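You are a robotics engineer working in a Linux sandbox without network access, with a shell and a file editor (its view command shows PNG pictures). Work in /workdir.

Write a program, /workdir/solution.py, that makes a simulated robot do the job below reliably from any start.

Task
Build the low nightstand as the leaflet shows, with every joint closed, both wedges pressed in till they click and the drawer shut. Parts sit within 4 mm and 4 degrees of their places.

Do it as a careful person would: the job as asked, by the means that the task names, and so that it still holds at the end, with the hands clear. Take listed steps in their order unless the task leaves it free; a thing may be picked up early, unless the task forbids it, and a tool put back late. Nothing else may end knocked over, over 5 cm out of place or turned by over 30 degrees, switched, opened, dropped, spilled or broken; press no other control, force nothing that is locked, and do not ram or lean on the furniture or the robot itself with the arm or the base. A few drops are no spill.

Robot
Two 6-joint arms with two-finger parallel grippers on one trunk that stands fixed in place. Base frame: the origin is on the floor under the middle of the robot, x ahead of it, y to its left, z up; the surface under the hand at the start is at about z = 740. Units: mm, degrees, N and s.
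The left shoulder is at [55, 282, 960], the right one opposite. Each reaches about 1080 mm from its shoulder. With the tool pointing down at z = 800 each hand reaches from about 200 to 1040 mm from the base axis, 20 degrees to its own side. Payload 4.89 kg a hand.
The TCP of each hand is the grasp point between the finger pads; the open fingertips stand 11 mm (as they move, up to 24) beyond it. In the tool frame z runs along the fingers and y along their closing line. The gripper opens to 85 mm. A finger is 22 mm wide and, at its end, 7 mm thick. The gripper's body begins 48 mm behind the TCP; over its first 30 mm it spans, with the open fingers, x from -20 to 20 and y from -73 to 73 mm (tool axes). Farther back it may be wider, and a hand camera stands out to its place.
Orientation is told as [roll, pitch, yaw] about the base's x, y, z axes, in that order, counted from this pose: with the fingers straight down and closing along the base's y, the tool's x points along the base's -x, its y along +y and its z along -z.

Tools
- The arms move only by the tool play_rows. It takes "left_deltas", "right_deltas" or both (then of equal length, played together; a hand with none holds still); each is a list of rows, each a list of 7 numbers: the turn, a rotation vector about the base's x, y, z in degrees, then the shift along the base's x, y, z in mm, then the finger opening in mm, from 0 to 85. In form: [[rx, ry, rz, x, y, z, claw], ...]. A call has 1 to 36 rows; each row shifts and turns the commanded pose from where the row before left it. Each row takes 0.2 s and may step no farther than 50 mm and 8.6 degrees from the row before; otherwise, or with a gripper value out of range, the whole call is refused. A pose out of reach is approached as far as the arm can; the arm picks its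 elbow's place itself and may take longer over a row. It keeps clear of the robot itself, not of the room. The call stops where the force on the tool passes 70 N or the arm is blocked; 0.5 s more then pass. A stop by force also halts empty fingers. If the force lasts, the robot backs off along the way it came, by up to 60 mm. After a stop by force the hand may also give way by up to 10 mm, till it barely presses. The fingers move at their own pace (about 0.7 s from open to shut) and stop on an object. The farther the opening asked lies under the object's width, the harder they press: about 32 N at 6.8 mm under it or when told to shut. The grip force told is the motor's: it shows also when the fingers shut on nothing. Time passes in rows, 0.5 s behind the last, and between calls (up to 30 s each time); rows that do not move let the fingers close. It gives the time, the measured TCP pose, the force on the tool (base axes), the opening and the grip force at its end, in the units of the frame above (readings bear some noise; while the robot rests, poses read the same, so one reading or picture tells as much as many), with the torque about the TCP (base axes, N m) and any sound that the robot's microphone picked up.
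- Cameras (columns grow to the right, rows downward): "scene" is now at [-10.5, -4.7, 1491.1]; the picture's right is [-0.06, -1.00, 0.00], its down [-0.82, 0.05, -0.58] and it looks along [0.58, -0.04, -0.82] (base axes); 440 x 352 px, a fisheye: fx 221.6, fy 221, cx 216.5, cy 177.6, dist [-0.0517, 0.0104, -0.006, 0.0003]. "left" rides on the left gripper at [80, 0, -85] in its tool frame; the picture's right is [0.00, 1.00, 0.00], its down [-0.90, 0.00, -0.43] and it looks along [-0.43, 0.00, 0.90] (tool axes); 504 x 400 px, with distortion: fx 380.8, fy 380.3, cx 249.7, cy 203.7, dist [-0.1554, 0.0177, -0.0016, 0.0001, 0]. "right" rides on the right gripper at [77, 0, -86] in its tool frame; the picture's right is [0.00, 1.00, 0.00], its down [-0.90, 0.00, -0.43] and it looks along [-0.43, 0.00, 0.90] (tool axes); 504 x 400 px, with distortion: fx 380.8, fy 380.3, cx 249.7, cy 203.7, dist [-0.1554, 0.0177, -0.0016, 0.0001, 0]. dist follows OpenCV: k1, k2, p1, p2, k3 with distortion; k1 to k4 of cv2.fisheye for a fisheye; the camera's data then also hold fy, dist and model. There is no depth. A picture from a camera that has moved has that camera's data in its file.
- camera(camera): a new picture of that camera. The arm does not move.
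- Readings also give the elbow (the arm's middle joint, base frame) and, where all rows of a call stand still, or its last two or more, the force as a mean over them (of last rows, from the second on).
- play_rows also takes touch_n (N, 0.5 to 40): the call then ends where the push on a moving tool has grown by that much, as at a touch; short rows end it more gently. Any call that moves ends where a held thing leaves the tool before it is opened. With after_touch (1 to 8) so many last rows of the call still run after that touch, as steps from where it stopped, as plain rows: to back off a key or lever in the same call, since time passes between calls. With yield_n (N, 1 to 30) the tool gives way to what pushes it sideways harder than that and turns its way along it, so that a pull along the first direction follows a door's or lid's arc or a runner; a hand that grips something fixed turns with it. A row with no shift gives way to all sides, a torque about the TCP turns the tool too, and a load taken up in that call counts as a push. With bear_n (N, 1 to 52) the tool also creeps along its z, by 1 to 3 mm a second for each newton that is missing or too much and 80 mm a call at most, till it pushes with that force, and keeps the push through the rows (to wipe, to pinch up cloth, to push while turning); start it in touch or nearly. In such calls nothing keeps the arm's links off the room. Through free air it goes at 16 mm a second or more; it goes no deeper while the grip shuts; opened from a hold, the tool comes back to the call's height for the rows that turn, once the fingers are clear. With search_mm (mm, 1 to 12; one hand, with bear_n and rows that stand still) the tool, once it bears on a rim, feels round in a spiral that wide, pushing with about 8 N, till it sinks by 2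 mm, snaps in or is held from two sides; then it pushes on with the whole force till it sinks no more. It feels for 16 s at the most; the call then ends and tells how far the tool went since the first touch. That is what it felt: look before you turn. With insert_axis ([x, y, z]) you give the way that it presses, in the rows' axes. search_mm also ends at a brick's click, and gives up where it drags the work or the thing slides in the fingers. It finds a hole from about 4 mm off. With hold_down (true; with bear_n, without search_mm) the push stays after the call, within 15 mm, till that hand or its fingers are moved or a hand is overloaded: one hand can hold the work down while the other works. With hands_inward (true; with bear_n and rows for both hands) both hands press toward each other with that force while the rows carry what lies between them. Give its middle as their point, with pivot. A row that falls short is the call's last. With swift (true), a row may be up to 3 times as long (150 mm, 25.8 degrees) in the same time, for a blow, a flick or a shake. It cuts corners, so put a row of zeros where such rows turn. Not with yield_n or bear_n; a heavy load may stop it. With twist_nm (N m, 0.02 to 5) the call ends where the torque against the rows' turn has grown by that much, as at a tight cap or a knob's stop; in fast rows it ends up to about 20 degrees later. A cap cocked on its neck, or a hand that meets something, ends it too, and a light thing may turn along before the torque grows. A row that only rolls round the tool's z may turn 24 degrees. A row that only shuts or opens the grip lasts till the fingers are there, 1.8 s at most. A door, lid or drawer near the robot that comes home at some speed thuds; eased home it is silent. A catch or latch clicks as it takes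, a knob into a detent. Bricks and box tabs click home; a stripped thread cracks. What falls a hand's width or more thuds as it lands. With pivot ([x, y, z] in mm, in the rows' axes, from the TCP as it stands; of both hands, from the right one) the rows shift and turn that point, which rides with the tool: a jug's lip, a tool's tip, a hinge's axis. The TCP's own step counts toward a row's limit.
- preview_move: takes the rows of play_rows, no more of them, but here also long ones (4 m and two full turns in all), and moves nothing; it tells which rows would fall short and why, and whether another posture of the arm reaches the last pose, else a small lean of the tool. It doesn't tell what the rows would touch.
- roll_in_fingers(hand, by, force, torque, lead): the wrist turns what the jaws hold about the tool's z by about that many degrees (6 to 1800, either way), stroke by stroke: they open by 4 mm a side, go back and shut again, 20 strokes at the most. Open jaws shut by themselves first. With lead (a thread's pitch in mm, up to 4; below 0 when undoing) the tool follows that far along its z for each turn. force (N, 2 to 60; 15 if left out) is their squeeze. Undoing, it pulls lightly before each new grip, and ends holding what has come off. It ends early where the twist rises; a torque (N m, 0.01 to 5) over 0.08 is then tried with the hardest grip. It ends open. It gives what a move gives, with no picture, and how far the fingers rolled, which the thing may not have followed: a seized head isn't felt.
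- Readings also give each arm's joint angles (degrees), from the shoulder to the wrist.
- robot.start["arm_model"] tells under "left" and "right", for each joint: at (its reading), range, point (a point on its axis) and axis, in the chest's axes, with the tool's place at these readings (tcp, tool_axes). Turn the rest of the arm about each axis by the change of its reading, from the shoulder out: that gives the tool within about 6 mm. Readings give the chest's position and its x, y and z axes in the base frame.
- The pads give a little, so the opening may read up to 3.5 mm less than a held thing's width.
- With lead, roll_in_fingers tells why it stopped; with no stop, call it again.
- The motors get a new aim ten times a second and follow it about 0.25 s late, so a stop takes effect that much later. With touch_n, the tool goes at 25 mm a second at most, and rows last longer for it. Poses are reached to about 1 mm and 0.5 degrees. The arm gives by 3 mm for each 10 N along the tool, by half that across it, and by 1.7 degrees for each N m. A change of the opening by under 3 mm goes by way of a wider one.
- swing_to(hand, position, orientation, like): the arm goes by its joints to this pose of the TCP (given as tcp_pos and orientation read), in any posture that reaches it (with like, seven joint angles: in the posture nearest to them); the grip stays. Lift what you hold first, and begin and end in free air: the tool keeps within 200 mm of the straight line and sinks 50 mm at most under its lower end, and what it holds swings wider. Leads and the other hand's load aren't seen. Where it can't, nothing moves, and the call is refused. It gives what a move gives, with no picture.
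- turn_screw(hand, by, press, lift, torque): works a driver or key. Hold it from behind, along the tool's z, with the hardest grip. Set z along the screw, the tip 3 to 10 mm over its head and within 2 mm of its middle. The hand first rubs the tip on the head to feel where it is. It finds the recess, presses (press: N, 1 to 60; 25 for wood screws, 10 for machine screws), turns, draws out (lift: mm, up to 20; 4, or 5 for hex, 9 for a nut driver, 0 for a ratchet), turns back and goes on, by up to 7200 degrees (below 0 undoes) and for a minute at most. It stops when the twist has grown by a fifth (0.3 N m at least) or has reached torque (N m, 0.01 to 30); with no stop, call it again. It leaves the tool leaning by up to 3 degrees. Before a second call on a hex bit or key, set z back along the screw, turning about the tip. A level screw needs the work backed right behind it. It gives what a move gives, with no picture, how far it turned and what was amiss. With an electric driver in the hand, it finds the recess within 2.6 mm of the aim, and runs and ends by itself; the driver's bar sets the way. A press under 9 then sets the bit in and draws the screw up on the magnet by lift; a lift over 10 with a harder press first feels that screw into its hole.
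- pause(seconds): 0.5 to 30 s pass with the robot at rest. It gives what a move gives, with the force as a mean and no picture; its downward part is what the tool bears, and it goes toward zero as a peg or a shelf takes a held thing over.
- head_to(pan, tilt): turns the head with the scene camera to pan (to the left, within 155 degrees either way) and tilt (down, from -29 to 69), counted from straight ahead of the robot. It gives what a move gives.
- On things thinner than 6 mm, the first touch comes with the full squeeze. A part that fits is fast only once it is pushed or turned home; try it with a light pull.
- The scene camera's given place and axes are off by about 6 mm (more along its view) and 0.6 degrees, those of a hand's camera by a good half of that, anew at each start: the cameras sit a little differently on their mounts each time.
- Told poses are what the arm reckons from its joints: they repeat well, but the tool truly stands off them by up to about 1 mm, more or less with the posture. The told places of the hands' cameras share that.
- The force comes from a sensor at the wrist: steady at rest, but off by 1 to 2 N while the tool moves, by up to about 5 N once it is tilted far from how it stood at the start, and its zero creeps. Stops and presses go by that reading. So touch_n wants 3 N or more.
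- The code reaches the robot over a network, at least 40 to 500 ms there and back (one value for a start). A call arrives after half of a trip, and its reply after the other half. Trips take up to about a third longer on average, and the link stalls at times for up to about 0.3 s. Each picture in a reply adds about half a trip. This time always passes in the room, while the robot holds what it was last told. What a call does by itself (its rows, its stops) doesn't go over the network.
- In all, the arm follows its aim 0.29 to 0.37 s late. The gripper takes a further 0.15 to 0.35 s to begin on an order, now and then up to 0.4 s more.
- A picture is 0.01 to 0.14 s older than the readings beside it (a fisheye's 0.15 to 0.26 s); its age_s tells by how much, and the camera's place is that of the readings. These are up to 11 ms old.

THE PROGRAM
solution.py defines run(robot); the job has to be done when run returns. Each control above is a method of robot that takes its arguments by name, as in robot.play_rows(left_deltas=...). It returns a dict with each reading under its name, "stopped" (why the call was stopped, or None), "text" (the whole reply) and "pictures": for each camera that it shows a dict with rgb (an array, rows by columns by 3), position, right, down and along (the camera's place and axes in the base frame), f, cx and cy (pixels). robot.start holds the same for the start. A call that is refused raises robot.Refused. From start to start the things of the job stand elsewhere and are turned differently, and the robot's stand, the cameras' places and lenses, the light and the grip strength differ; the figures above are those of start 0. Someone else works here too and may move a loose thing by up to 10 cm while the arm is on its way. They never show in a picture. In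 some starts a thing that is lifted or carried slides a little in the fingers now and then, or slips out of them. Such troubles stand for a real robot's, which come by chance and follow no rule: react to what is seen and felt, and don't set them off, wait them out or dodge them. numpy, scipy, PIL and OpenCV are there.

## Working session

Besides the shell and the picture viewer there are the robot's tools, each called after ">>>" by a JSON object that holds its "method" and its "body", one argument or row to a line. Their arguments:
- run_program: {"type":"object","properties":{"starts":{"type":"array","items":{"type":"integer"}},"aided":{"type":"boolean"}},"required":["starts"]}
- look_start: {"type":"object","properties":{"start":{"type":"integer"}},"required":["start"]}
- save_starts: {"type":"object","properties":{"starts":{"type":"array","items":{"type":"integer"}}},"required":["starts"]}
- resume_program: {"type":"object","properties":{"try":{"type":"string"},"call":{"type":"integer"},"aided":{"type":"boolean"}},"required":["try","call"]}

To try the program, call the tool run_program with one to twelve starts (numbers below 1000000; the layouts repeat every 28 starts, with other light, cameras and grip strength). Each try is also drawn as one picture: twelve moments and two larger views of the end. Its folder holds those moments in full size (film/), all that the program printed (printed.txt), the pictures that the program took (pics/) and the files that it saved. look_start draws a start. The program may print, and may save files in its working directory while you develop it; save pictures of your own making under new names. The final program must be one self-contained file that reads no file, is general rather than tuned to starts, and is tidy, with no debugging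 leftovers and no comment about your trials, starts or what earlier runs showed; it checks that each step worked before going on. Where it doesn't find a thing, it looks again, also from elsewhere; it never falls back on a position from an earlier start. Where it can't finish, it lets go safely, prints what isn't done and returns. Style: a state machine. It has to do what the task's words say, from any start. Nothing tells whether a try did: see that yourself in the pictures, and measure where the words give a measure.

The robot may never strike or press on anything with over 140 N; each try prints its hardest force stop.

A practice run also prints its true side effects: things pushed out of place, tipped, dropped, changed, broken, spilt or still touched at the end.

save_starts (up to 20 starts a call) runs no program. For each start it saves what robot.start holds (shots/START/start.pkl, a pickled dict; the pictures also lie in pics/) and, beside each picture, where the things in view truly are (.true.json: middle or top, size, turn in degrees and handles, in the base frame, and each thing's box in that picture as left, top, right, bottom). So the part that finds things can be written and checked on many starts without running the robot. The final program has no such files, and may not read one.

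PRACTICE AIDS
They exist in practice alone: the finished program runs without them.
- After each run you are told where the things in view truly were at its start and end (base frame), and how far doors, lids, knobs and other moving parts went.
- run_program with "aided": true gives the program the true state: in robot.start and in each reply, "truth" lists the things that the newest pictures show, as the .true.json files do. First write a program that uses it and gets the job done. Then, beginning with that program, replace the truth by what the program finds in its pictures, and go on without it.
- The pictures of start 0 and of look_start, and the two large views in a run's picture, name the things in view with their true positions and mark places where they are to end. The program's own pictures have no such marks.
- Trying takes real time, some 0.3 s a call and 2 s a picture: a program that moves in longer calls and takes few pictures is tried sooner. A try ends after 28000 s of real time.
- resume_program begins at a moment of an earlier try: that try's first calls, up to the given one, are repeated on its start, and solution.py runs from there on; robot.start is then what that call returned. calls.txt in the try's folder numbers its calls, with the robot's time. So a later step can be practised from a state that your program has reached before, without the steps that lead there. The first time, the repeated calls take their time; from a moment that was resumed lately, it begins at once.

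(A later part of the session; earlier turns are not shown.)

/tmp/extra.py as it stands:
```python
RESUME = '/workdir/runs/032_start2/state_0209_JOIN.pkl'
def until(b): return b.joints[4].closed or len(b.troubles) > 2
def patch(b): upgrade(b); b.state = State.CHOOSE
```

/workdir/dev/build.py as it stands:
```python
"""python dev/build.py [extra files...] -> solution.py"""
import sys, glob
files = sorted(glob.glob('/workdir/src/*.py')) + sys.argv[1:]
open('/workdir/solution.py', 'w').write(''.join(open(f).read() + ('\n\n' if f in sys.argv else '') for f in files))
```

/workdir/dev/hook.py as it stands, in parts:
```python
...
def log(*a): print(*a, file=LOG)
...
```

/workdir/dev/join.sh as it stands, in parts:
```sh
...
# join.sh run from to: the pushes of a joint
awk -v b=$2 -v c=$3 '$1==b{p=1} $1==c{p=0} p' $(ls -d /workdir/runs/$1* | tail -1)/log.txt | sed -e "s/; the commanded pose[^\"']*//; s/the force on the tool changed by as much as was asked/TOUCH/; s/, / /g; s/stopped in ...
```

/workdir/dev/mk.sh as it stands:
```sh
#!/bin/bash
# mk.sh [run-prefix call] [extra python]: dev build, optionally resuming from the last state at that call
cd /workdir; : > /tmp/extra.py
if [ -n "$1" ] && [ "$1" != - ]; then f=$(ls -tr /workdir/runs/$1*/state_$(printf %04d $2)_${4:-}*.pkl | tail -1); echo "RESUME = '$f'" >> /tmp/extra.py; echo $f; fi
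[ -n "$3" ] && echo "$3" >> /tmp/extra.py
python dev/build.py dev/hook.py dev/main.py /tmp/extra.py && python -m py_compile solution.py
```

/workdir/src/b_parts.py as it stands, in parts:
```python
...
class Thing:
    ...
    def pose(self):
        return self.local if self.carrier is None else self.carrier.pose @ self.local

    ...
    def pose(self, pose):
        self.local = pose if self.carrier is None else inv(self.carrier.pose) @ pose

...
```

```bash
cd /workdir && awk '$1==233{p=1} $1==251{p=0} $1==279{p=1} $1==294{p=0} $1==318{p=1} $1==332{p=0} p' runs/034_start2/log.txt | grep -E "^[0-9]+ .* Rx|ALL" | sed -e "s/; the commanded pose[^\"']*//; s/the force on the tool changed by as much as was asked/TOUCH/; s/, / /g; s/stopped in row//; s/(right hand)//; s/(left hand)//; s/{'touch_n': /T/" | cut -c1-190
```

```text
234 t=640.2  Rx36 d=[21.7 -257.0 306.5] c=0 -> [786.2 -419.8 1191.9] [0.4 0.7 -173.5] F[-0.1 0.0 -1.2] M[0.01 0.05 -0.01] w=8.0 g=19.8 
235 t=641.1  Rx1 d=[0.5 -1.5 -3.8] c=0 -> [786.3 -421.0 1188.1] [-0.1 0.1 -174.5] F[0.5 0.0 -1.0] M[0.01 0.14 -0.02] w=8.0 g=19.4 
   ALL back board 4 n=466 share=0.73 moved [-0.1  0.1 -0.9 -0.7 -0.1 -0.1] mine-true [0.4 -2.1 0.4] tilt 2
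   ALL post 4 n=561 share=0.88 moved [-0.7 -0.5 -0.4  0.1  0.1 -0.4] mine-true [-0.3 -1.3 1.1] tilt 0
   ALL post 4 n=666 share=0.85 moved [ 0.5  2.2 -1.1 -0.3  0.3  0.9] mine-true [2.0 -2.0 0.2] tilt 0
244 t=663.0 T8} Rx11 d=[6.1 -60.8 -20.8] c=0 -> [793.1 -482.3 1167.2] [-38.6 5.7 -175.2] F[0.0 0.8 -0.7] M[-0.14 0.07 -0.12] w=8.0 g=19.6 
245 t=666.7 T8} Rx15 d=[1.4 0.2 -36.2] c=0 -> [794.6 -482.0 1130.7] [-39.0 2.5 -175.8] F[-0.1 0.5 -0.8] M[-0.09 0.06 -0.09] w=8.0 g=20.0 
246 t=669.2 T4} Rx9 d=[-0.1 -0.0 -10.7] c=0 -> [794.5 -482.1 1123.9] [-39.3 2.3 -176.0] F[-0.3 0.3 -0.3] M[-0.04 -0.02 -0.18] w=8.0 g=19.5 [" 9 : TOUCH's line as far along as the tool got"]
247 t=673.9 T14} Rx20 d=[-5.6 59.5 12.0] c=0 -> [788.6 -423.2 1135.8] [-0.5 2.4 -173.2] F[-0.2 0.0 -1.6] M[0.04 0.04 -0.04] w=8.0 g=19.9 
248 t=681.8 T8} Rx36 d=[-0.0 0.0 -142.4] c=0 -> [788.6 -422.5 991.7] [-0.6 2.4 -173.4] F[0.3 1.5 -0.1] M[0.01 0.08 -0.19] w=8.0 g=19.5 
249 t=688.7 T8} Rx29 d=[-0.0 0.0 -114.7] c=0 -> [788.5 -421.6 879.0] [-0.6 2.8 -173.5] F[0.2 1.2 0.0] M[0.07 0.0 -0.31] w=8.0 g=19.9 [" 29 : TOUCH's line as far along as the tool got"]
250 t=690.0  Rx1 d=[0.0 0.0 0.0] c=16 -> [789.1 -423.0 879.4] [-0.6 2.5 -173.4] F[0.0 0.3 0.5] M[-0.02 0.03 -0.03] w=15.6 g=0.0 
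280 t=796.7  Rx22 d=[-25.3 -483.8 203.8] c=0 -> [824.3 -417.5 1146.1] [0.1 1.3 5.4] F[0.3 0.4 -2.0] M[-0.03 0.07 -0.01] w=8.0 g=19.8 
   ALL back board 3 n=291 share=0.86 moved [ 0.1 -0.1  0.1 -0.   0.1  0. ] mine-true [-0.1 -1.2 0.1] tilt 1
   ALL post 3 n=370 share=0.87 moved [ 0.1  0.  -0.3  0.2  0.1 -0.5] mine-true [-0.4 -0.4 1.1] tilt 0
   ALL post 3 n=492 share=0.85 moved [-0.3  0.2  0.3  0.4 -0.3  0.3] mine-true [1.2 -1.3 0.3] tilt 0
287 t=812.3 T8} Rx11 d=[-4.3 34.6 -9.3] c=0 -> [820.4 -382.8 1137.2] [-38.1 -2.8 4.8] F[1.3 0.5 -1.9] M[-0.09 0.16 -0.05] w=8.0 g=20.3 
288 t=816.0 T8} Rx15 d=[-0.3 0.4 -38.0] c=0 -> [820.4 -382.3 1099.2] [-38.1 0.4 5.4] F[1.0 0.5 -1.5] M[-0.07 0.13 -0.03] w=8.0 g=20.2 
289 t=818.3 T4} Rx9 d=[-0.4 -0.1 -11.0] c=0 -> [820.4 -381.9 1093.6] [-38.1 0.4 5.4] F[1.4 0.6 -0.2] M[-0.13 0.14 -0.05] w=8.0 g=19.6 [" 8 : TOUCH's line as far along as the tool got"]
290 t=823.0 T14} Rx20 d=[3.0 -35.1 2.8] c=0 -> [823.9 -417.3 1095.9] [0.2 0.6 5.8] F[0.2 0.1 -1.5] M[0.0 0.04 -0.01] w=8.0 g=20.5 
291 t=830.9 T8} Rx36 d=[-0.0 0.0 -144.0] c=0 -> [823.9 -417.4 952.1] [0.2 0.6 5.8] F[0.1 0.0 -1.1] M[0.02 0.04 -0.01] w=8.0 g=19.5 
292 t=832.8 T8} Rx6 d=[-0.0 0.0 -24.0] c=0 -> [824.0 -417.3 928.2] [0.2 0.6 5.8] F[-0.4 0.1 -1.2] M[0.02 0.03 -0.03] w=8.0 g=20.1 
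293 t=834.3  Rx1 d=[0.0 0.0 0.0] c=34 -> [824.0 -417.3 928.2] [0.2 0.6 5.8] F[0.0 0.1 0.2] M[0.0 0.01 0.0] w=34.6 g=0.1 
319 t=928.3  Rx29 d=[-58.6 -495.2 133.2] c=0 -> [824.6 -417.4 1145.6] [0.0 2.2 5.8] F[0.4 0.4 -1.2] M[-0.05 0.05 0.0] w=8.0 g=19.4 
   ALL back board 3 n=288 share=0.83 moved [ 0.8 -0.   0.3  0.   0.1  0. ] mine-true [-0.3 -1.1 0.5] tilt 1
   ALL post 3 n=343 share=0.85 moved [-0.2  0.1 -0.1  0.1  0.  -0.1] mine-true [-0.3 -0.8 0.8] tilt 0
   ALL post 3 n=393 share=0.84 moved [ 0.2  0.3  0.2  0.2 -0.  -0. ] mine-true [0.9 -0.6 -0.5] tilt 0
326 t=944.1 T8} Rx11 d=[-3.0 35.2 -8.1] c=0 -> [821.6 -381.6 1137.2] [-38.2 -1.4 4.9] F[1.1 0.6 -2.2] M[-0.13 0.12 -0.04] w=8.0 g=20.2 
327 t=947.8 T8} Rx15 d=[0.0 -0.3 -37.8] c=0 -> [821.6 -382.6 1099.4] [-37.7 1.4 4.7] F[1.0 0.7 -1.6] M[-0.1 0.12 -0.02] w=8.0 g=19.8 
328 t=950.2 T4} Rx9 d=[0.0 0.7 -11.0] c=0 -> [821.6 -381.7 1093.8] [-37.9 1.3 4.8] F[1.1 0.2 0.0] M[-0.11 0.12 -0.02] w=8.0 g=19.4 [" 9 : TOUCH's line as far along as the tool got"]
329 t=954.9 T14} Rx20 d=[3.5 -34.9 2.6] c=0 -> [825.4 -417.2 1096.1] [0.0 1.5 5.8] F[0.0 0.6 -1.3] M[-0.06 0.04 0.0] w=8.0 g=19.9 
330 t=959.6 T8} Rx20 d=[-0.0 0.0 -78.0] c=0 -> [825.2 -416.9 1018.2] [0.0 1.5 5.8] F[-0.1 0.6 -1.2] M[-0.03 0.03 -0.02] w=8.0 g=19.8 
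331 t=960.9  Rx1 d=[0.0 0.0 0.0] c=34 -> [825.2 -416.9 1018.2] [0.0 1.5 5.8] F[-0.1 0.5 0.1] M[-0.06 -0.01 -0.01] w=34.6 g=0.0 
```

```bash
cd /workdir && cp -r src bak/src_5 && dev/mk.sh - 0 "def until(b): return len(b.troubles) > 8 or ROBOT.t > 2600"
```

```text
(no output)
```

>>> {"method": "run_program", "body": {
  "starts": [0,2,3,5,7,8,9,10,11,12,13,14],
  "aided": true
}}

```text
start 0: the program ran to its end; ended at 1596 s after 545 calls; force stops 0; side effects: none; picture: runs/035_start0/film.png
truly, at the start (base frame, mm): nightstand base middle [954.0, -114.0, 759.0], turned -86.0 degrees; grooved post middle [923.0, -309.0, 755.0], turned -90.0 degrees; left side arm middle [781.0, -579.0, 765.0], turned 148.0 degrees; grooved post middle [899.0, -381.0, 755.0], turned -89.0 degrees; right side arm middle [951.0, -552.0, 765.0], turned 29.0 degrees; back board middle [900.0, 97.0, 791.0], turned 0.0 degrees; back board middle [900.0, 147.0, 791.0], turned 0.0 degrees; back board middle [900.0, 197.0, 791.0], turned 0.0 degrees; lugged top panel middle [900.0, 247.0, 861.0], turned 0.0 degrees; oak-fronted drawer box middle [919.0, 404.0, 790.0], turned 173.0 degrees; walnut wedge middle [753.0, -80.0, 765.0], turned -90.0 degrees; walnut wedge middle [753.0, -140.0, 765.0], turned -90.0 degrees
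truly, at the end (base frame, mm): nightstand base middle [816.0, -310.0, 759.0], turned -175.0 degrees; grooved post middle [693.0, -430.0, 910.0], turned 5.0 degrees; left side arm middle [940.0, -303.0, 1020.0], turned -175.0 degrees; grooved post middle [958.0, -405.0, 910.0], turned -175.0 degrees; right side arm middle [692.0, -327.0, 1020.0], turned -175.0 degrees; back board middle [825.0, -419.0, 823.0], turned -175.0 degrees; lugged top panel middle [816.0, -315.0, 1053.0], turned 5.0 degrees; oak-fronted drawer box middle [814.0, -288.0, 1023.0], turned -175.0 degrees; walnut wedge middle [958.0, -402.0, 1079.0], turned 5.0 degrees; walnut wedge middle [693.0, -427.0, 1079.0], turned 6.0 degrees
HAND_OVER: the back board slipped out of the left hand
PICK_UP: the right side arm slipped out of the right hand
The nightstand is built.
calls 545 t 1596.3 made 11

start 2: the program ran to its end; ended at 1362 s after 530 calls; force stops 0; side effects: none; picture: runs/035_start2/film.png
truly, at the start (base frame, mm): nightstand base middle [926.0, -108.0, 759.0], turned -80.0 degrees; grooved post middle [905.0, -315.0, 755.0], turned -89.0 degrees; left side arm middle [789.0, -572.0, 765.0], turned 156.0 degrees; grooved post middle [907.0, -379.0, 755.0], turned -90.0 degrees; right side arm middle [1094.0, -554.0, 765.0], turned 19.0 degrees; back board middle [900.0, 97.0, 791.0], turned 0.0 degrees; back board middle [900.0, 147.0, 791.0], turned 0.0 degrees; back board middle [900.0, 197.0, 791.0], turned 0.0 degrees; lugged top panel middle [900.0, 247.0, 861.0], turned 0.0 degrees; oak-fronted drawer box middle [918.0, 409.0, 790.0], turned 175.0 degrees; walnut wedge middle [753.0, -80.0, 765.0], turned -90.0 degrees; walnut wedge middle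 [753.0, -140.0, 765.0], turned -90.0 degrees
truly, at the end (base frame, mm): nightstand base middle [812.0, -306.0, 759.0], turned -174.0 degrees; grooved post middle [692.0, -429.0, 910.0], turned 6.0 degrees; left side arm middle [938.0, -299.0, 1021.0], turned -174.0 degrees; grooved post middle [956.0, -399.0, 910.0], turned -174.0 degrees; right side arm middle [1094.0, -554.0, 765.0], turned 19.0 degrees; back board middle [825.0, -415.0, 823.0], turned -174.0 degrees; back board middle [825.0, -414.0, 913.0], turned -174.0 degrees; back board middle [825.0, -413.0, 1002.0], turned 6.0 degrees; lugged top panel middle [900.0, 247.0, 861.0], turned 0.0 degrees; oak-fronted drawer box middle [918.0, 409.0, 790.0], turned 175.0 degrees; leaflet middle [1332.0, -476.0, 873.0], turned -79.0 degrees
PLAN: there is no way to get the right side arm to its place
PLAN: there is no way to get the right side arm to its place
PLAN: there is no way to get the right side arm to its place
PLAN: there is no way to get the right side arm to its place
PLAN: there is no way to get the right side arm to its place
PLAN: there is no way to get the right side arm to its place
PLAN: there is no way to get the right side arm to its place
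PLAN: there is no way to get the right side arm to its place
PLAN: there is no way to get the right side arm to its place
calls 530 t 1362.2 made 6

start 3: the program ran to its end; ended at 961 s after 316 calls; force stops 0; side effects: low board is still touched; picture: runs/035_start3/film.png
truly, at the start (base frame, mm): nightstand base middle [950.0, -111.0, 759.0], turned -85.0 degrees; grooved post middle [907.0, -327.0, 755.0], turned -89.0 degrees; left side arm middle [788.0, -560.0, 765.0], turned 163.0 degrees; grooved post middle [943.0, -390.0, 755.0], turned -91.0 degrees; right side arm middle [943.0, -592.0, 765.0], turned 27.0 degrees; back board middle [900.0, 97.0, 791.0], turned 0.0 degrees; back board middle [900.0, 147.0, 791.0], turned 0.0 degrees; back board middle [900.0, 197.0, 791.0], turned 0.0 degrees; lugged top panel middle [900.0, 247.0, 861.0], turned 0.0 degrees; oak-fronted drawer box middle [898.0, 414.0, 790.0], turned 174.0 degrees; walnut wedge middle [753.0, -80.0, 765.0], turned -90.0 degrees; walnut wedge middle [753.0, -140.0, 765.0], turned -90.0 degrees
truly, at the end (base frame, mm): nightstand base middle [916.0, -419.0, 778.0], turned 84.0 degrees; grooved post middle [824.0, -256.0, 910.0], turned -96.0 degrees; left side arm middle [763.0, -662.0, 765.0], turned 142.0 degrees; grooved post middle [795.0, -519.0, 944.0], turned 84.0 degrees; right side arm middle [884.0, -654.0, 765.0], turned -50.0 degrees; back board middle [851.0, -419.0, 1131.0], turned 5.0 degrees; back board middle [900.0, 147.0, 791.0], turned 0.0 degrees; back board middle [900.0, 197.0, 791.0], turned 0.0 degrees; lugged top panel middle [900.0, 247.0, 861.0], turned 0.0 degrees; oak-fronted drawer box middle [898.0, 414.0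, 790.0], turned 174.0 degrees; walnut wedge middle [753.0, -140.0, 765.0], turned -90.0 degrees
CHECK: the lowest back board does not sit as it should
JOIN: the post is not where it was
FIND: the base is not where it was
FIND: the base is not where it was
FIND: the base is not where it was
FIND: the base is not where it was
FIND: the base is not where it was
FIND: the base is not where it was
FIND: the base is not where it was
calls 316 t 960.4 made 2

start 5: the program ran to its end; ended at 1463 s after 546 calls; force stops 0; side effects: low board is still touched; picture: runs/035_start5/film.png
truly, at the start (base frame, mm): nightstand base middle [926.0, -108.0, 759.0], turned -94.0 degrees; grooved post middle [880.0, -311.0, 755.0], turned -89.0 degrees; left side arm middle [793.0, -556.0, 765.0], turned 165.0 degrees; grooved post middle [892.0, -385.0, 755.0], turned -94.0 degrees; right side arm middle [1036.0, -569.0, 765.0], turned 19.0 degrees; back board middle [900.0, 97.0, 791.0], turned 0.0 degrees; back board middle [900.0, 147.0, 791.0], turned 0.0 degrees; back board middle [900.0, 197.0, 791.0], turned 0.0 degrees; lugged top panel middle [900.0, 247.0, 861.0], turned 0.0 degrees; oak-fronted drawer box middle [905.0, 421.0, 790.0], turned -177.0 degrees; walnut wedge middle [753.0, -80.0, 765.0], turned -90.0 degrees; walnut wedge middle [753.0, -140.0, 765.0], turned -90.0 degrees
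truly, at the end (base frame, mm): nightstand base middle [820.0, -317.0, 759.0], turned -178.0 degrees; grooved post middle [692.0, -432.0, 909.0], turned 2.0 degrees; left side arm middle [770.0, -653.0, 765.0], turned 165.0 degrees; grooved post middle [958.0, -421.0, 909.0], turned -178.0 degrees; right side arm middle [1036.0, -569.0, 765.0], turned 19.0 degrees; back board middle [826.0, -428.0, 1131.0], turned 3.0 degrees; back board middle [900.0, 147.0, 791.0], turned 0.0 degrees; back board middle [900.0, 197.0, 791.0], turned 0.0 degrees; lugged top panel middle [900.0, 247.0, 861.0], turned 0.0 degrees; oak-fronted drawer box middle [905.0, 421.0, 790.0], turned -177.0 degrees; walnut wedge middle [753.0, -140.0, 765.0], turned -90.0 degrees
PICK_UP: the post is not where it was
CHECK: the base is not where it was
JOIN: the lowest back board does not go in
JOIN: the lowest back board does not go in
JOIN: the lowest back board does not go in
JOIN: the lowest back board does not go in
JOIN: the lowest back board does not go in
JOIN: the lowest back board does not go in
JOIN: the lowest back board does not go in
JOIN: the lowest back board does not go in
JOIN: the lowest back board does not go in
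calls 546 t 1462.6 made 2

start 7: the program ran to its end; ended at 1655 s after 591 calls; force stops 0; side effects: none; picture: runs/035_start7/film.png
truly, at the start (base frame, mm): nightstand base middle [934.0, -100.0, 759.0], turned -92.0 degrees; grooved post middle [921.0, -322.0, 755.0], turned -90.0 degrees; left side arm middle [796.0, -579.0, 765.0], turned 146.0 degrees; grooved post middle [889.0, -374.0, 755.0], turned -89.0 degrees; right side arm middle [996.0, -548.0, 765.0], turned 17.0 degrees; back board middle [900.0, 97.0, 791.0], turned 0.0 degrees; back board middle [900.0, 147.0, 791.0], turned 0.0 degrees; back board middle [900.0, 197.0, 791.0], turned 0.0 degrees; lugged top panel middle [900.0, 247.0, 861.0], turned 0.0 degrees; oak-fronted drawer box middle [940.0, 408.0, 790.0], turned 174.0 degrees; walnut wedge middle [753.0, -80.0, 765.0], turned -90.0 degrees; walnut wedge middle [753.0, -140.0, 765.0], turned -90.0 degrees
truly, at the end (base frame, mm): nightstand base middle [813.0, -309.0, 759.0], turned -176.0 degrees; grooved post middle [688.0, -426.0, 910.0], turned 4.0 degrees; left side arm middle [939.0, -306.0, 1020.0], turned -176.0 degrees; grooved post middle [954.0, -407.0, 910.0], turned -176.0 degrees; right side arm middle [689.0, -324.0, 1020.0], turned -176.0 degrees; back board middle [822.0, -418.0, 823.0], turned -176.0 degrees; back board middle [821.0, -417.0, 913.0], turned -176.0 degrees; back board middle [821.0, -416.0, 1002.0], turned 4.0 degrees; lugged top panel middle [814.0, -315.0, 1053.0], turned 4.0 degrees; oak-fronted drawer box middle [812.0, -287.0, 1023.0], turned -176.0 degrees
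CHECK: the top back board does not sit as it should
The nightstand is built.
calls 591 t 1654.9 made 11

start 8: the program ran to its end; ended at 716 s after 322 calls; force stops 0; side effects: low post is still touched; picture: runs/035_start8/film.png
truly, at the start (base frame, mm): nightstand base middle [922.0, -120.0, 759.0], turned -85.0 degrees; grooved post middle [928.0, -318.0, 755.0], turned -92.0 degrees; left side arm middle [817.0, -575.0, 765.0], turned 151.0 degrees; grooved post middle [905.0, -385.0, 755.0], turned -92.0 degrees; right side arm middle [973.0, -557.0, 765.0], turned 29.0 degrees; back board middle [900.0, 97.0, 791.0], turned 0.0 degrees; back board middle [900.0, 147.0, 791.0], turned 0.0 degrees; back board middle [900.0, 197.0, 791.0], turned 0.0 degrees; lugged top panel middle [900.0, 247.0, 861.0], turned 0.0 degrees; oak-fronted drawer box middle [984.0, 406.0, 790.0], turned -178.0 degrees; walnut wedge middle [753.0, -80.0, 765.0], turned -90.0 degrees; walnut wedge middle [753.0, -140.0, 765.0], turned -90.0 degrees
truly, at the end (base frame, mm): nightstand base middle [926.0, -123.0, 829.0], turned -87.0 degrees; grooved post middle [1034.0, -248.0, 1003.0], turned 94.0 degrees; grooved post middle [905.0, -385.0, 755.0], turned -92.0 degrees; back board middle [900.0, 97.0, 791.0], turned 0.0 degrees; back board middle [900.0, 147.0, 791.0], turned 0.0 degrees; back board middle [900.0, 197.0, 791.0], turned 0.0 degrees; lugged top panel middle [900.0, 247.0, 861.0], turned 0.0 degrees; oak-fronted drawer box middle [984.0, 406.0, 790.0], turned -178.0 degrees; leaflet middle [1332.0, -445.0, 873.0], turned -96.0 degrees
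PICK_UP: the post is not where it was
CHECK: the base is not where it was
CHECK: the right post does not sit as it should
CHECK: the right post does not sit as it should
CHECK: the base is not where it was
CHECK: the right post does not sit as it should
CHECK: the right post does not sit as it should
JOIN: the base is not where it was
FIND: the base is not where it was
calls 322 t 716.3 made 0

start 9: the program ran to its end; ended at 975 s after 313 calls; force stops 0; side effects: low board is still touched; picture: runs/035_start9/film.png
truly, at the start (base frame, mm): nightstand base middle [918.0, -111.0, 759.0], turned -91.0 degrees; grooved post middle [887.0, -304.0, 755.0], turned -90.0 degrees; left side arm middle [817.0, -564.0, 765.0], turned 161.0 degrees; grooved post middle [898.0, -381.0, 755.0], turned -90.0 degrees; right side arm middle [1022.0, -562.0, 765.0], turned 15.0 degrees; back board middle [900.0, 97.0, 791.0], turned 0.0 degrees; back board middle [900.0, 147.0, 791.0], turned 0.0 degrees; back board middle [900.0, 197.0, 791.0], turned 0.0 degrees; lugged top panel middle [900.0, 247.0, 861.0], turned 0.0 degrees; oak-fronted drawer box middle [945.0, 399.0, 790.0], turned 172.0 degrees; walnut wedge middle [753.0, -80.0, 765.0], turned -90.0 degrees; walnut wedge middle [753.0, -140.0, 765.0], turned -90.0 degrees
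truly, at the end (base frame, mm): nightstand base middle [856.0, -364.0, 759.0], turned -178.0 degrees; grooved post middle [728.0, -480.0, 909.0], turned 2.0 degrees; left side arm middle [769.0, -651.0, 765.0], turned 162.0 degrees; grooved post middle [994.0, -469.0, 909.0], turned -178.0 degrees; right side arm middle [1043.0, -564.0, 765.0], turned 2.0 degrees; back board middle [770.0, -420.0, 1130.0], turned -175.0 degrees; back board middle [900.0, 147.0, 791.0], turned 0.0 degrees; back board middle [900.0, 197.0, 791.0], turned 0.0 degrees; lugged top panel middle [900.0, 247.0, 861.0], turned 0.0 degrees; oak-fronted drawer box middle [945.0, 399.0, 790.0], turned 172.0 degrees; walnut wedge middle [753.0, -80.0, 765.0], turned -90.0 degrees; walnut wedge middle [753.0, -140.0, 765.0], turned -90.0 degrees
CHECK: the lowest back board does not sit as it should
JOIN: the post is not where it was
FIND: the base is not where it was
FIND: the base is not where it was
FIND: the base is not where it was
FIND: the base is not where it was
FIND: the base is not where it was
FIND: the base is not where it was
FIND: the base is not where it was
calls 313 t 974.6 made 2

start 10: the program ran to its end; ended at 1806 s after 562 calls; force stops 0; side effects: none; picture: runs/035_start10/film.png
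truly, at the start (base frame, mm): nightstand base middle [920.0, -104.0, 759.0], turned -95.0 degrees; grooved post middle [924.0, -317.0, 755.0], turned -94.0 degrees; left side arm middle [808.0, -565.0, 765.0], turned 164.0 degrees; grooved post middle [913.0, -387.0, 755.0], turned -93.0 degrees; right side arm middle [1032.0, -559.0, 765.0], turned 7.0 degrees; back board middle [900.0, 97.0, 791.0], turned 0.0 degrees; back board middle [900.0, 147.0, 791.0], turned 0.0 degrees; back board middle [900.0, 197.0, 791.0], turned 0.0 degrees; lugged top panel middle [900.0, 247.0, 861.0], turned 0.0 degrees; oak-fronted drawer box middle [903.0, 402.0, 790.0], turned -173.0 degrees; walnut wedge middle [753.0, -80.0, 765.0], turned -90.0 degrees; walnut wedge middle [753.0, -140.0, 765.0], turned -90.0 degrees
truly, at the end (base frame, mm): nightstand base middle [810.0, -308.0, 759.0], turned -174.0 degrees; grooved post middle [689.0, -430.0, 910.0], turned 6.0 degrees; left side arm middle [935.0, -300.0, 1020.0], turned -174.0 degrees; grooved post middle [954.0, -401.0, 910.0], turned -174.0 degrees; right side arm middle [687.0, -327.0, 1020.0], turned -174.0 degrees; back board middle [823.0, -417.0, 823.0], turned -174.0 degrees; back board middle [822.0, -415.0, 913.0], turned 6.0 degrees; back board middle [822.0, -414.0, 1002.0], turned 6.0 degrees; lugged top panel middle [811.0, -313.0, 1053.0], turned 6.0 degrees; oak-fronted drawer box middle [807.0, -286.0, 1023.0], turned -174.0 degrees
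CHECK: the top panel does not sit as it should
PICK_UP: the drawer is not where it was
The nightstand is built.
calls 562 t 1805.7 made 11

start 11: the program ran to its end; ended at 1013 s after 348 calls; force stops 0; side effects: low board is still touched; picture: runs/035_start11/film.png
truly, at the start (base frame, mm): nightstand base middle [917.0, -119.0, 759.0], turned -87.0 degrees; grooved post middle [905.0, -315.0, 755.0], turned -89.0 degrees; left side arm middle [778.0, -582.0, 765.0], turned 152.0 degrees; grooved post middle [943.0, -392.0, 755.0], turned -91.0 degrees; right side arm middle [1008.0, -554.0, 765.0], turned -2.0 degrees; back board middle [900.0, 97.0, 791.0], turned 0.0 degrees; back board middle [900.0, 147.0, 791.0], turned 0.0 degrees; back board middle [900.0, 197.0, 791.0], turned 0.0 degrees; lugged top panel middle [900.0, 247.0, 861.0], turned 0.0 degrees; oak-fronted drawer box middle [892.0, 427.0, 790.0], turned -176.0 degrees; walnut wedge middle [753.0, -80.0, 765.0], turned -90.0 degrees; walnut wedge middle [753.0, -140.0, 765.0], turned -90.0 degrees
truly, at the end (base frame, mm): nightstand base middle [844.0, -373.0, 759.0], turned -180.0 degrees; grooved post middle [712.0, -483.0, 909.0], turned 0.0 degrees; left side arm middle [762.0, -653.0, 765.0], turned -177.0 degrees; grooved post middle [978.0, -482.0, 909.0], turned -180.0 degrees; right side arm middle [1021.0, -556.0, 765.0], turned -7.0 degrees; back board middle [845.0, -483.0, 823.0], turned -180.0 degrees; back board middle [820.0, -424.0, 1135.0], turned -176.0 degrees; back board middle [900.0, 197.0, 791.0], turned 0.0 degrees; lugged top panel middle [900.0, 247.0, 861.0], turned 0.0 degrees; oak-fronted drawer box middle [892.0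, 427.0, 790.0], turned -176.0 degrees
CHECK: the middle back board does not sit as it should
JOIN: the post is not where it was
FIND: the base is not where it was
FIND: the base is not where it was
FIND: the base is not where it was
FIND: the base is not where it was
FIND: the base is not where it was
FIND: the base is not where it was
FIND: the base is not where it was
calls 348 t 1012.7 made 3

start 12: the program ran to its end; ended at 931 s after 325 calls; force stops 0; side effects: low board is still touched; picture: runs/035_start12/film.png
truly, at the start (base frame, mm): nightstand base middle [936.0, -113.0, 759.0], turned -83.0 degrees; grooved post middle [930.0, -322.0, 755.0], turned -92.0 degrees; left side arm middle [808.0, -560.0, 765.0], turned 143.0 degrees; grooved post middle [876.0, -385.0, 755.0], turned -91.0 degrees; right side arm middle [990.0, -586.0, 765.0], turned 37.0 degrees; back board middle [900.0, 97.0, 791.0], turned 0.0 degrees; back board middle [900.0, 147.0, 791.0], turned 0.0 degrees; back board middle [900.0, 197.0, 791.0], turned 0.0 degrees; lugged top panel middle [900.0, 247.0, 861.0], turned 0.0 degrees; oak-fronted drawer box middle [896.0, 411.0, 790.0], turned -173.0 degrees; walnut wedge middle [753.0, -80.0, 765.0], turned -90.0 degrees; walnut wedge middle [753.0, -140.0, 765.0], turned -90.0 degrees
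truly, at the end (base frame, mm): nightstand base middle [848.0, -359.0, 759.0], turned -177.0 degrees; grooved post middle [722.0, -476.0, 909.0], turned 3.0 degrees; left side arm middle [760.0, -646.0, 765.0], turned 173.0 degrees; grooved post middle [987.0, -461.0, 909.0], turned -177.0 degrees; right side arm middle [993.0, -594.0, 765.0], turned 36.0 degrees; back board middle [813.0, -422.0, 1131.0], turned -176.0 degrees; back board middle [900.0, 147.0, 791.0], turned 0.0 degrees; back board middle [900.0, 197.0, 791.0], turned 0.0 degrees; lugged top panel middle [900.0, 247.0, 861.0], turned 0.0 degrees; oak-fronted drawer box middle [896.0, 411.0, 790.0], turned -173.0 degrees; walnut wedge middle [753.0, -80.0, 765.0], turned -90.0 degrees; walnut wedge middle [753.0, -140.0, 765.0], turned -90.0 degrees
CHECK: the lowest back board does not sit as it should
JOIN: the post is not where it was
FIND: the base is not where it was
FIND: the base is not where it was
FIND: the base is not where it was
FIND: the base is not where it was
FIND: the base is not where it was
FIND: the base is not where it was
FIND: the base is not where it was
calls 325 t 930.8 made 2

start 13: the program ran to its end; ended at 908 s after 317 calls; force stops 0; side effects: low board is still touched; picture: runs/035_start13/film.png
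truly, at the start (base frame, mm): nightstand base middle [966.0, -109.0, 759.0], turned -93.0 degrees; grooved post middle [920.0, -309.0, 755.0], turned -91.0 degrees; left side arm middle [777.0, -550.0, 765.0], turned 158.0 degrees; grooved post middle [902.0, -371.0, 755.0], turned -91.0 degrees; right side arm middle [924.0, -604.0, 765.0], turned 28.0 degrees; back board middle [900.0, 97.0, 791.0], turned 0.0 degrees; back board middle [900.0, 147.0, 791.0], turned 0.0 degrees; back board middle [900.0, 197.0, 791.0], turned 0.0 degrees; lugged top panel middle [900.0, 247.0, 861.0], turned 0.0 degrees; oak-fronted drawer box middle [870.0, 411.0, 790.0], turned -176.0 degrees; walnut wedge middle [753.0, -80.0, 765.0], turned -90.0 degrees; walnut wedge middle [753.0, -140.0, 765.0], turned -90.0 degrees
truly, at the end (base frame, mm): nightstand base middle [854.0, -365.0, 759.0], turned -180.0 degrees; grooved post middle [721.0, -475.0, 909.0], turned 0.0 degrees; left side arm middle [778.0, -651.0, 765.0], turned 163.0 degrees; grooved post middle [987.0, -475.0, 909.0], turned -180.0 degrees; right side arm middle [922.0, -620.0, 765.0], turned 25.0 degrees; back board middle [811.0, -424.0, 1130.0], turned -176.0 degrees; back board middle [900.0, 147.0, 791.0], turned 0.0 degrees; back board middle [900.0, 197.0, 791.0], turned 0.0 degrees; lugged top panel middle [900.0, 247.0, 861.0], turned 0.0 degrees; oak-fronted drawer box middle [870.0, 411.0, 790.0], turned -176.0 degrees; walnut wedge middle [753.0, -80.0, 765.0], turned -90.0 degrees; walnut wedge middle [753.0, -140.0, 765.0], turned -90.0 degrees
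CHECK: the lowest back board does not sit as it should
JOIN: the post is not where it was
FIND: the base is not where it was
FIND: the base is not where it was
FIND: the base is not where it was
FIND: the base is not where it was
FIND: the base is not where it was
FIND: the base is not where it was
FIND: the base is not where it was
calls 317 t 908.4 made 2

start 14: the program ran to its end; ended at 1642 s after 550 calls; force stops 0; side effects: low wedge is still touched; picture: runs/035_start14/film.png
truly, at the start (base frame, mm): nightstand base middle [926.0, -119.0, 759.0], turned -91.0 degrees; grooved post middle [894.0, -310.0, 755.0], turned -92.0 degrees; left side arm middle [796.0, -568.0, 765.0], turned 164.0 degrees; grooved post middle [914.0, -367.0, 755.0], turned -90.0 degrees; right side arm middle [991.0, -560.0, 765.0], turned 49.0 degrees; back board middle [900.0, 97.0, 791.0], turned 0.0 degrees; back board middle [900.0, 147.0, 791.0], turned 0.0 degrees; back board middle [900.0, 197.0, 791.0], turned 0.0 degrees; lugged top panel middle [900.0, 247.0, 861.0], turned 0.0 degrees; oak-fronted drawer box middle [873.0, 431.0, 790.0], turned 179.0 degrees; walnut wedge middle [753.0, -80.0, 765.0], turned -90.0 degrees; walnut wedge middle [753.0, -140.0, 765.0], turned -90.0 degrees
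truly, at the end (base frame, mm): nightstand base middle [816.0, -312.0, 759.0], turned -175.0 degrees; grooved post middle [692.0, -431.0, 910.0], turned 5.0 degrees; left side arm middle [942.0, -308.0, 1021.0], turned -175.0 degrees; grooved post middle [958.0, -409.0, 910.0], turned -175.0 degrees; right side arm middle [692.0, -329.0, 1021.0], turned -175.0 degrees; back board middle [826.0, -421.0, 823.0], turned -175.0 degrees; back board middle [826.0, -420.0, 913.0], turned -175.0 degrees; back board middle [825.0, -419.0, 1002.0], turned -175.0 degrees; lugged top panel middle [900.0, 247.0, 861.0], turned 0.0 degrees; oak-fronted drawer box middle [873.0, 431.0, 790.0], turned 179.0 degrees; walnut wedge middle [692.0, -429.0, 1117.0], turned 4.0 degrees
PICK_UP: the post slipped out of the right hand
SLIDE: the right side arm is not where it was
JOIN: the wedge has shifted too far in the right hand
PLAN: there is no way to get the wedge to its place
FIND: the base is not where it was
FIND: the base is not where it was
FIND: the base is not where it was
PLAN: there is no way to get the wedge to its place
PLAN: there is no way to get the wedge to its place
FIND: the base is not where it was
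FIND: the base is not where it was
calls 550 t 1642.0 made 8
```

```bash
cd /workdir; cat > dev/seg.sh <<'E'
#!/bin/bash
# seg.sh run from to [width]: the log between two calls, shortened
awk -v b=$2 -v c=$3 '$1==b||($1=="##"&&$2==b){p=1} $1==c{p=0} p' $(ls -d /workdir/runs/$1* | tail -1)/log.txt | sed -e "s/; the commanded pose[^\"']*//; s/the force on the tool changed by as much as was asked/TOUCH/; s/'s line as far along as the tool got//; s/, / /g; s/stopped in row//; s/(right hand)//; s/(left hand)//; s/{'touch_n': /T/; s/ t=[0-9.]*//" | grep -vE "camera\{|view errors|doubt" | cut -c1-${4:-190}
E
chmod +x dev/seg.sh; for s in 3 9 11 12 13; do echo "== $s"; grep -E "^## .* (JOIN|CHECK) .*board|!!" runs/035_start$s/log.txt | head -7 | cut -c1-100; done
```

```text
== 3
## 189 JOIN lowest back board t=554
## 204 CHECK lowest back board t=614
!! TROUBLE 209 CHECK the lowest back board does not sit as it should
## 217 JOIN lowest back board t=653
!! TROUBLE 225 JOIN the post is not where it was
!! TROUBLE 238 FIND the base is not where it was
!! TROUBLE 251 FIND the base is not where it was
== 9
## 183 JOIN lowest back board t=574
## 198 CHECK lowest back board t=632
!! TROUBLE 204 CHECK the lowest back board does not sit as it should
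## 212 JOIN lowest back board t=678
!! TROUBLE 221 JOIN the post is not where it was
!! TROUBLE 235 FIND the base is not where it was
!! TROUBLE 248 FIND the base is not where it was
== 11
## 175 JOIN lowest back board t=497
## 191 CHECK lowest back board t=557
## 218 JOIN middle back board t=652
## 235 CHECK middle back board t=705
!! TROUBLE 240 CHECK the middle back board does not sit as it should
## 248 JOIN middle back board t=744
!! TROUBLE 257 JOIN the post is not where it was
== 12
## 193 JOIN lowest back board t=551
## 211 CHECK lowest back board t=614
!! TROUBLE 217 CHECK the lowest back board does not sit as it should
## 225 JOIN lowest back board t=657
!! TROUBLE 234 JOIN the post is not where it was
!! TROUBLE 247 FIND the base is not where it was
!! TROUBLE 260 FIND the base is not where it was
== 13
## 188 JOIN lowest back board t=539
## 205 CHECK lowest back board t=600
!! TROUBLE 211 CHECK the lowest back board does not sit as it should
## 219 JOIN lowest back board t=644
!! TROUBLE 226 JOIN the post is not where it was
!! TROUBLE 239 FIND the base is not where it was
!! TROUBLE 252 FIND the base is not where it was
```

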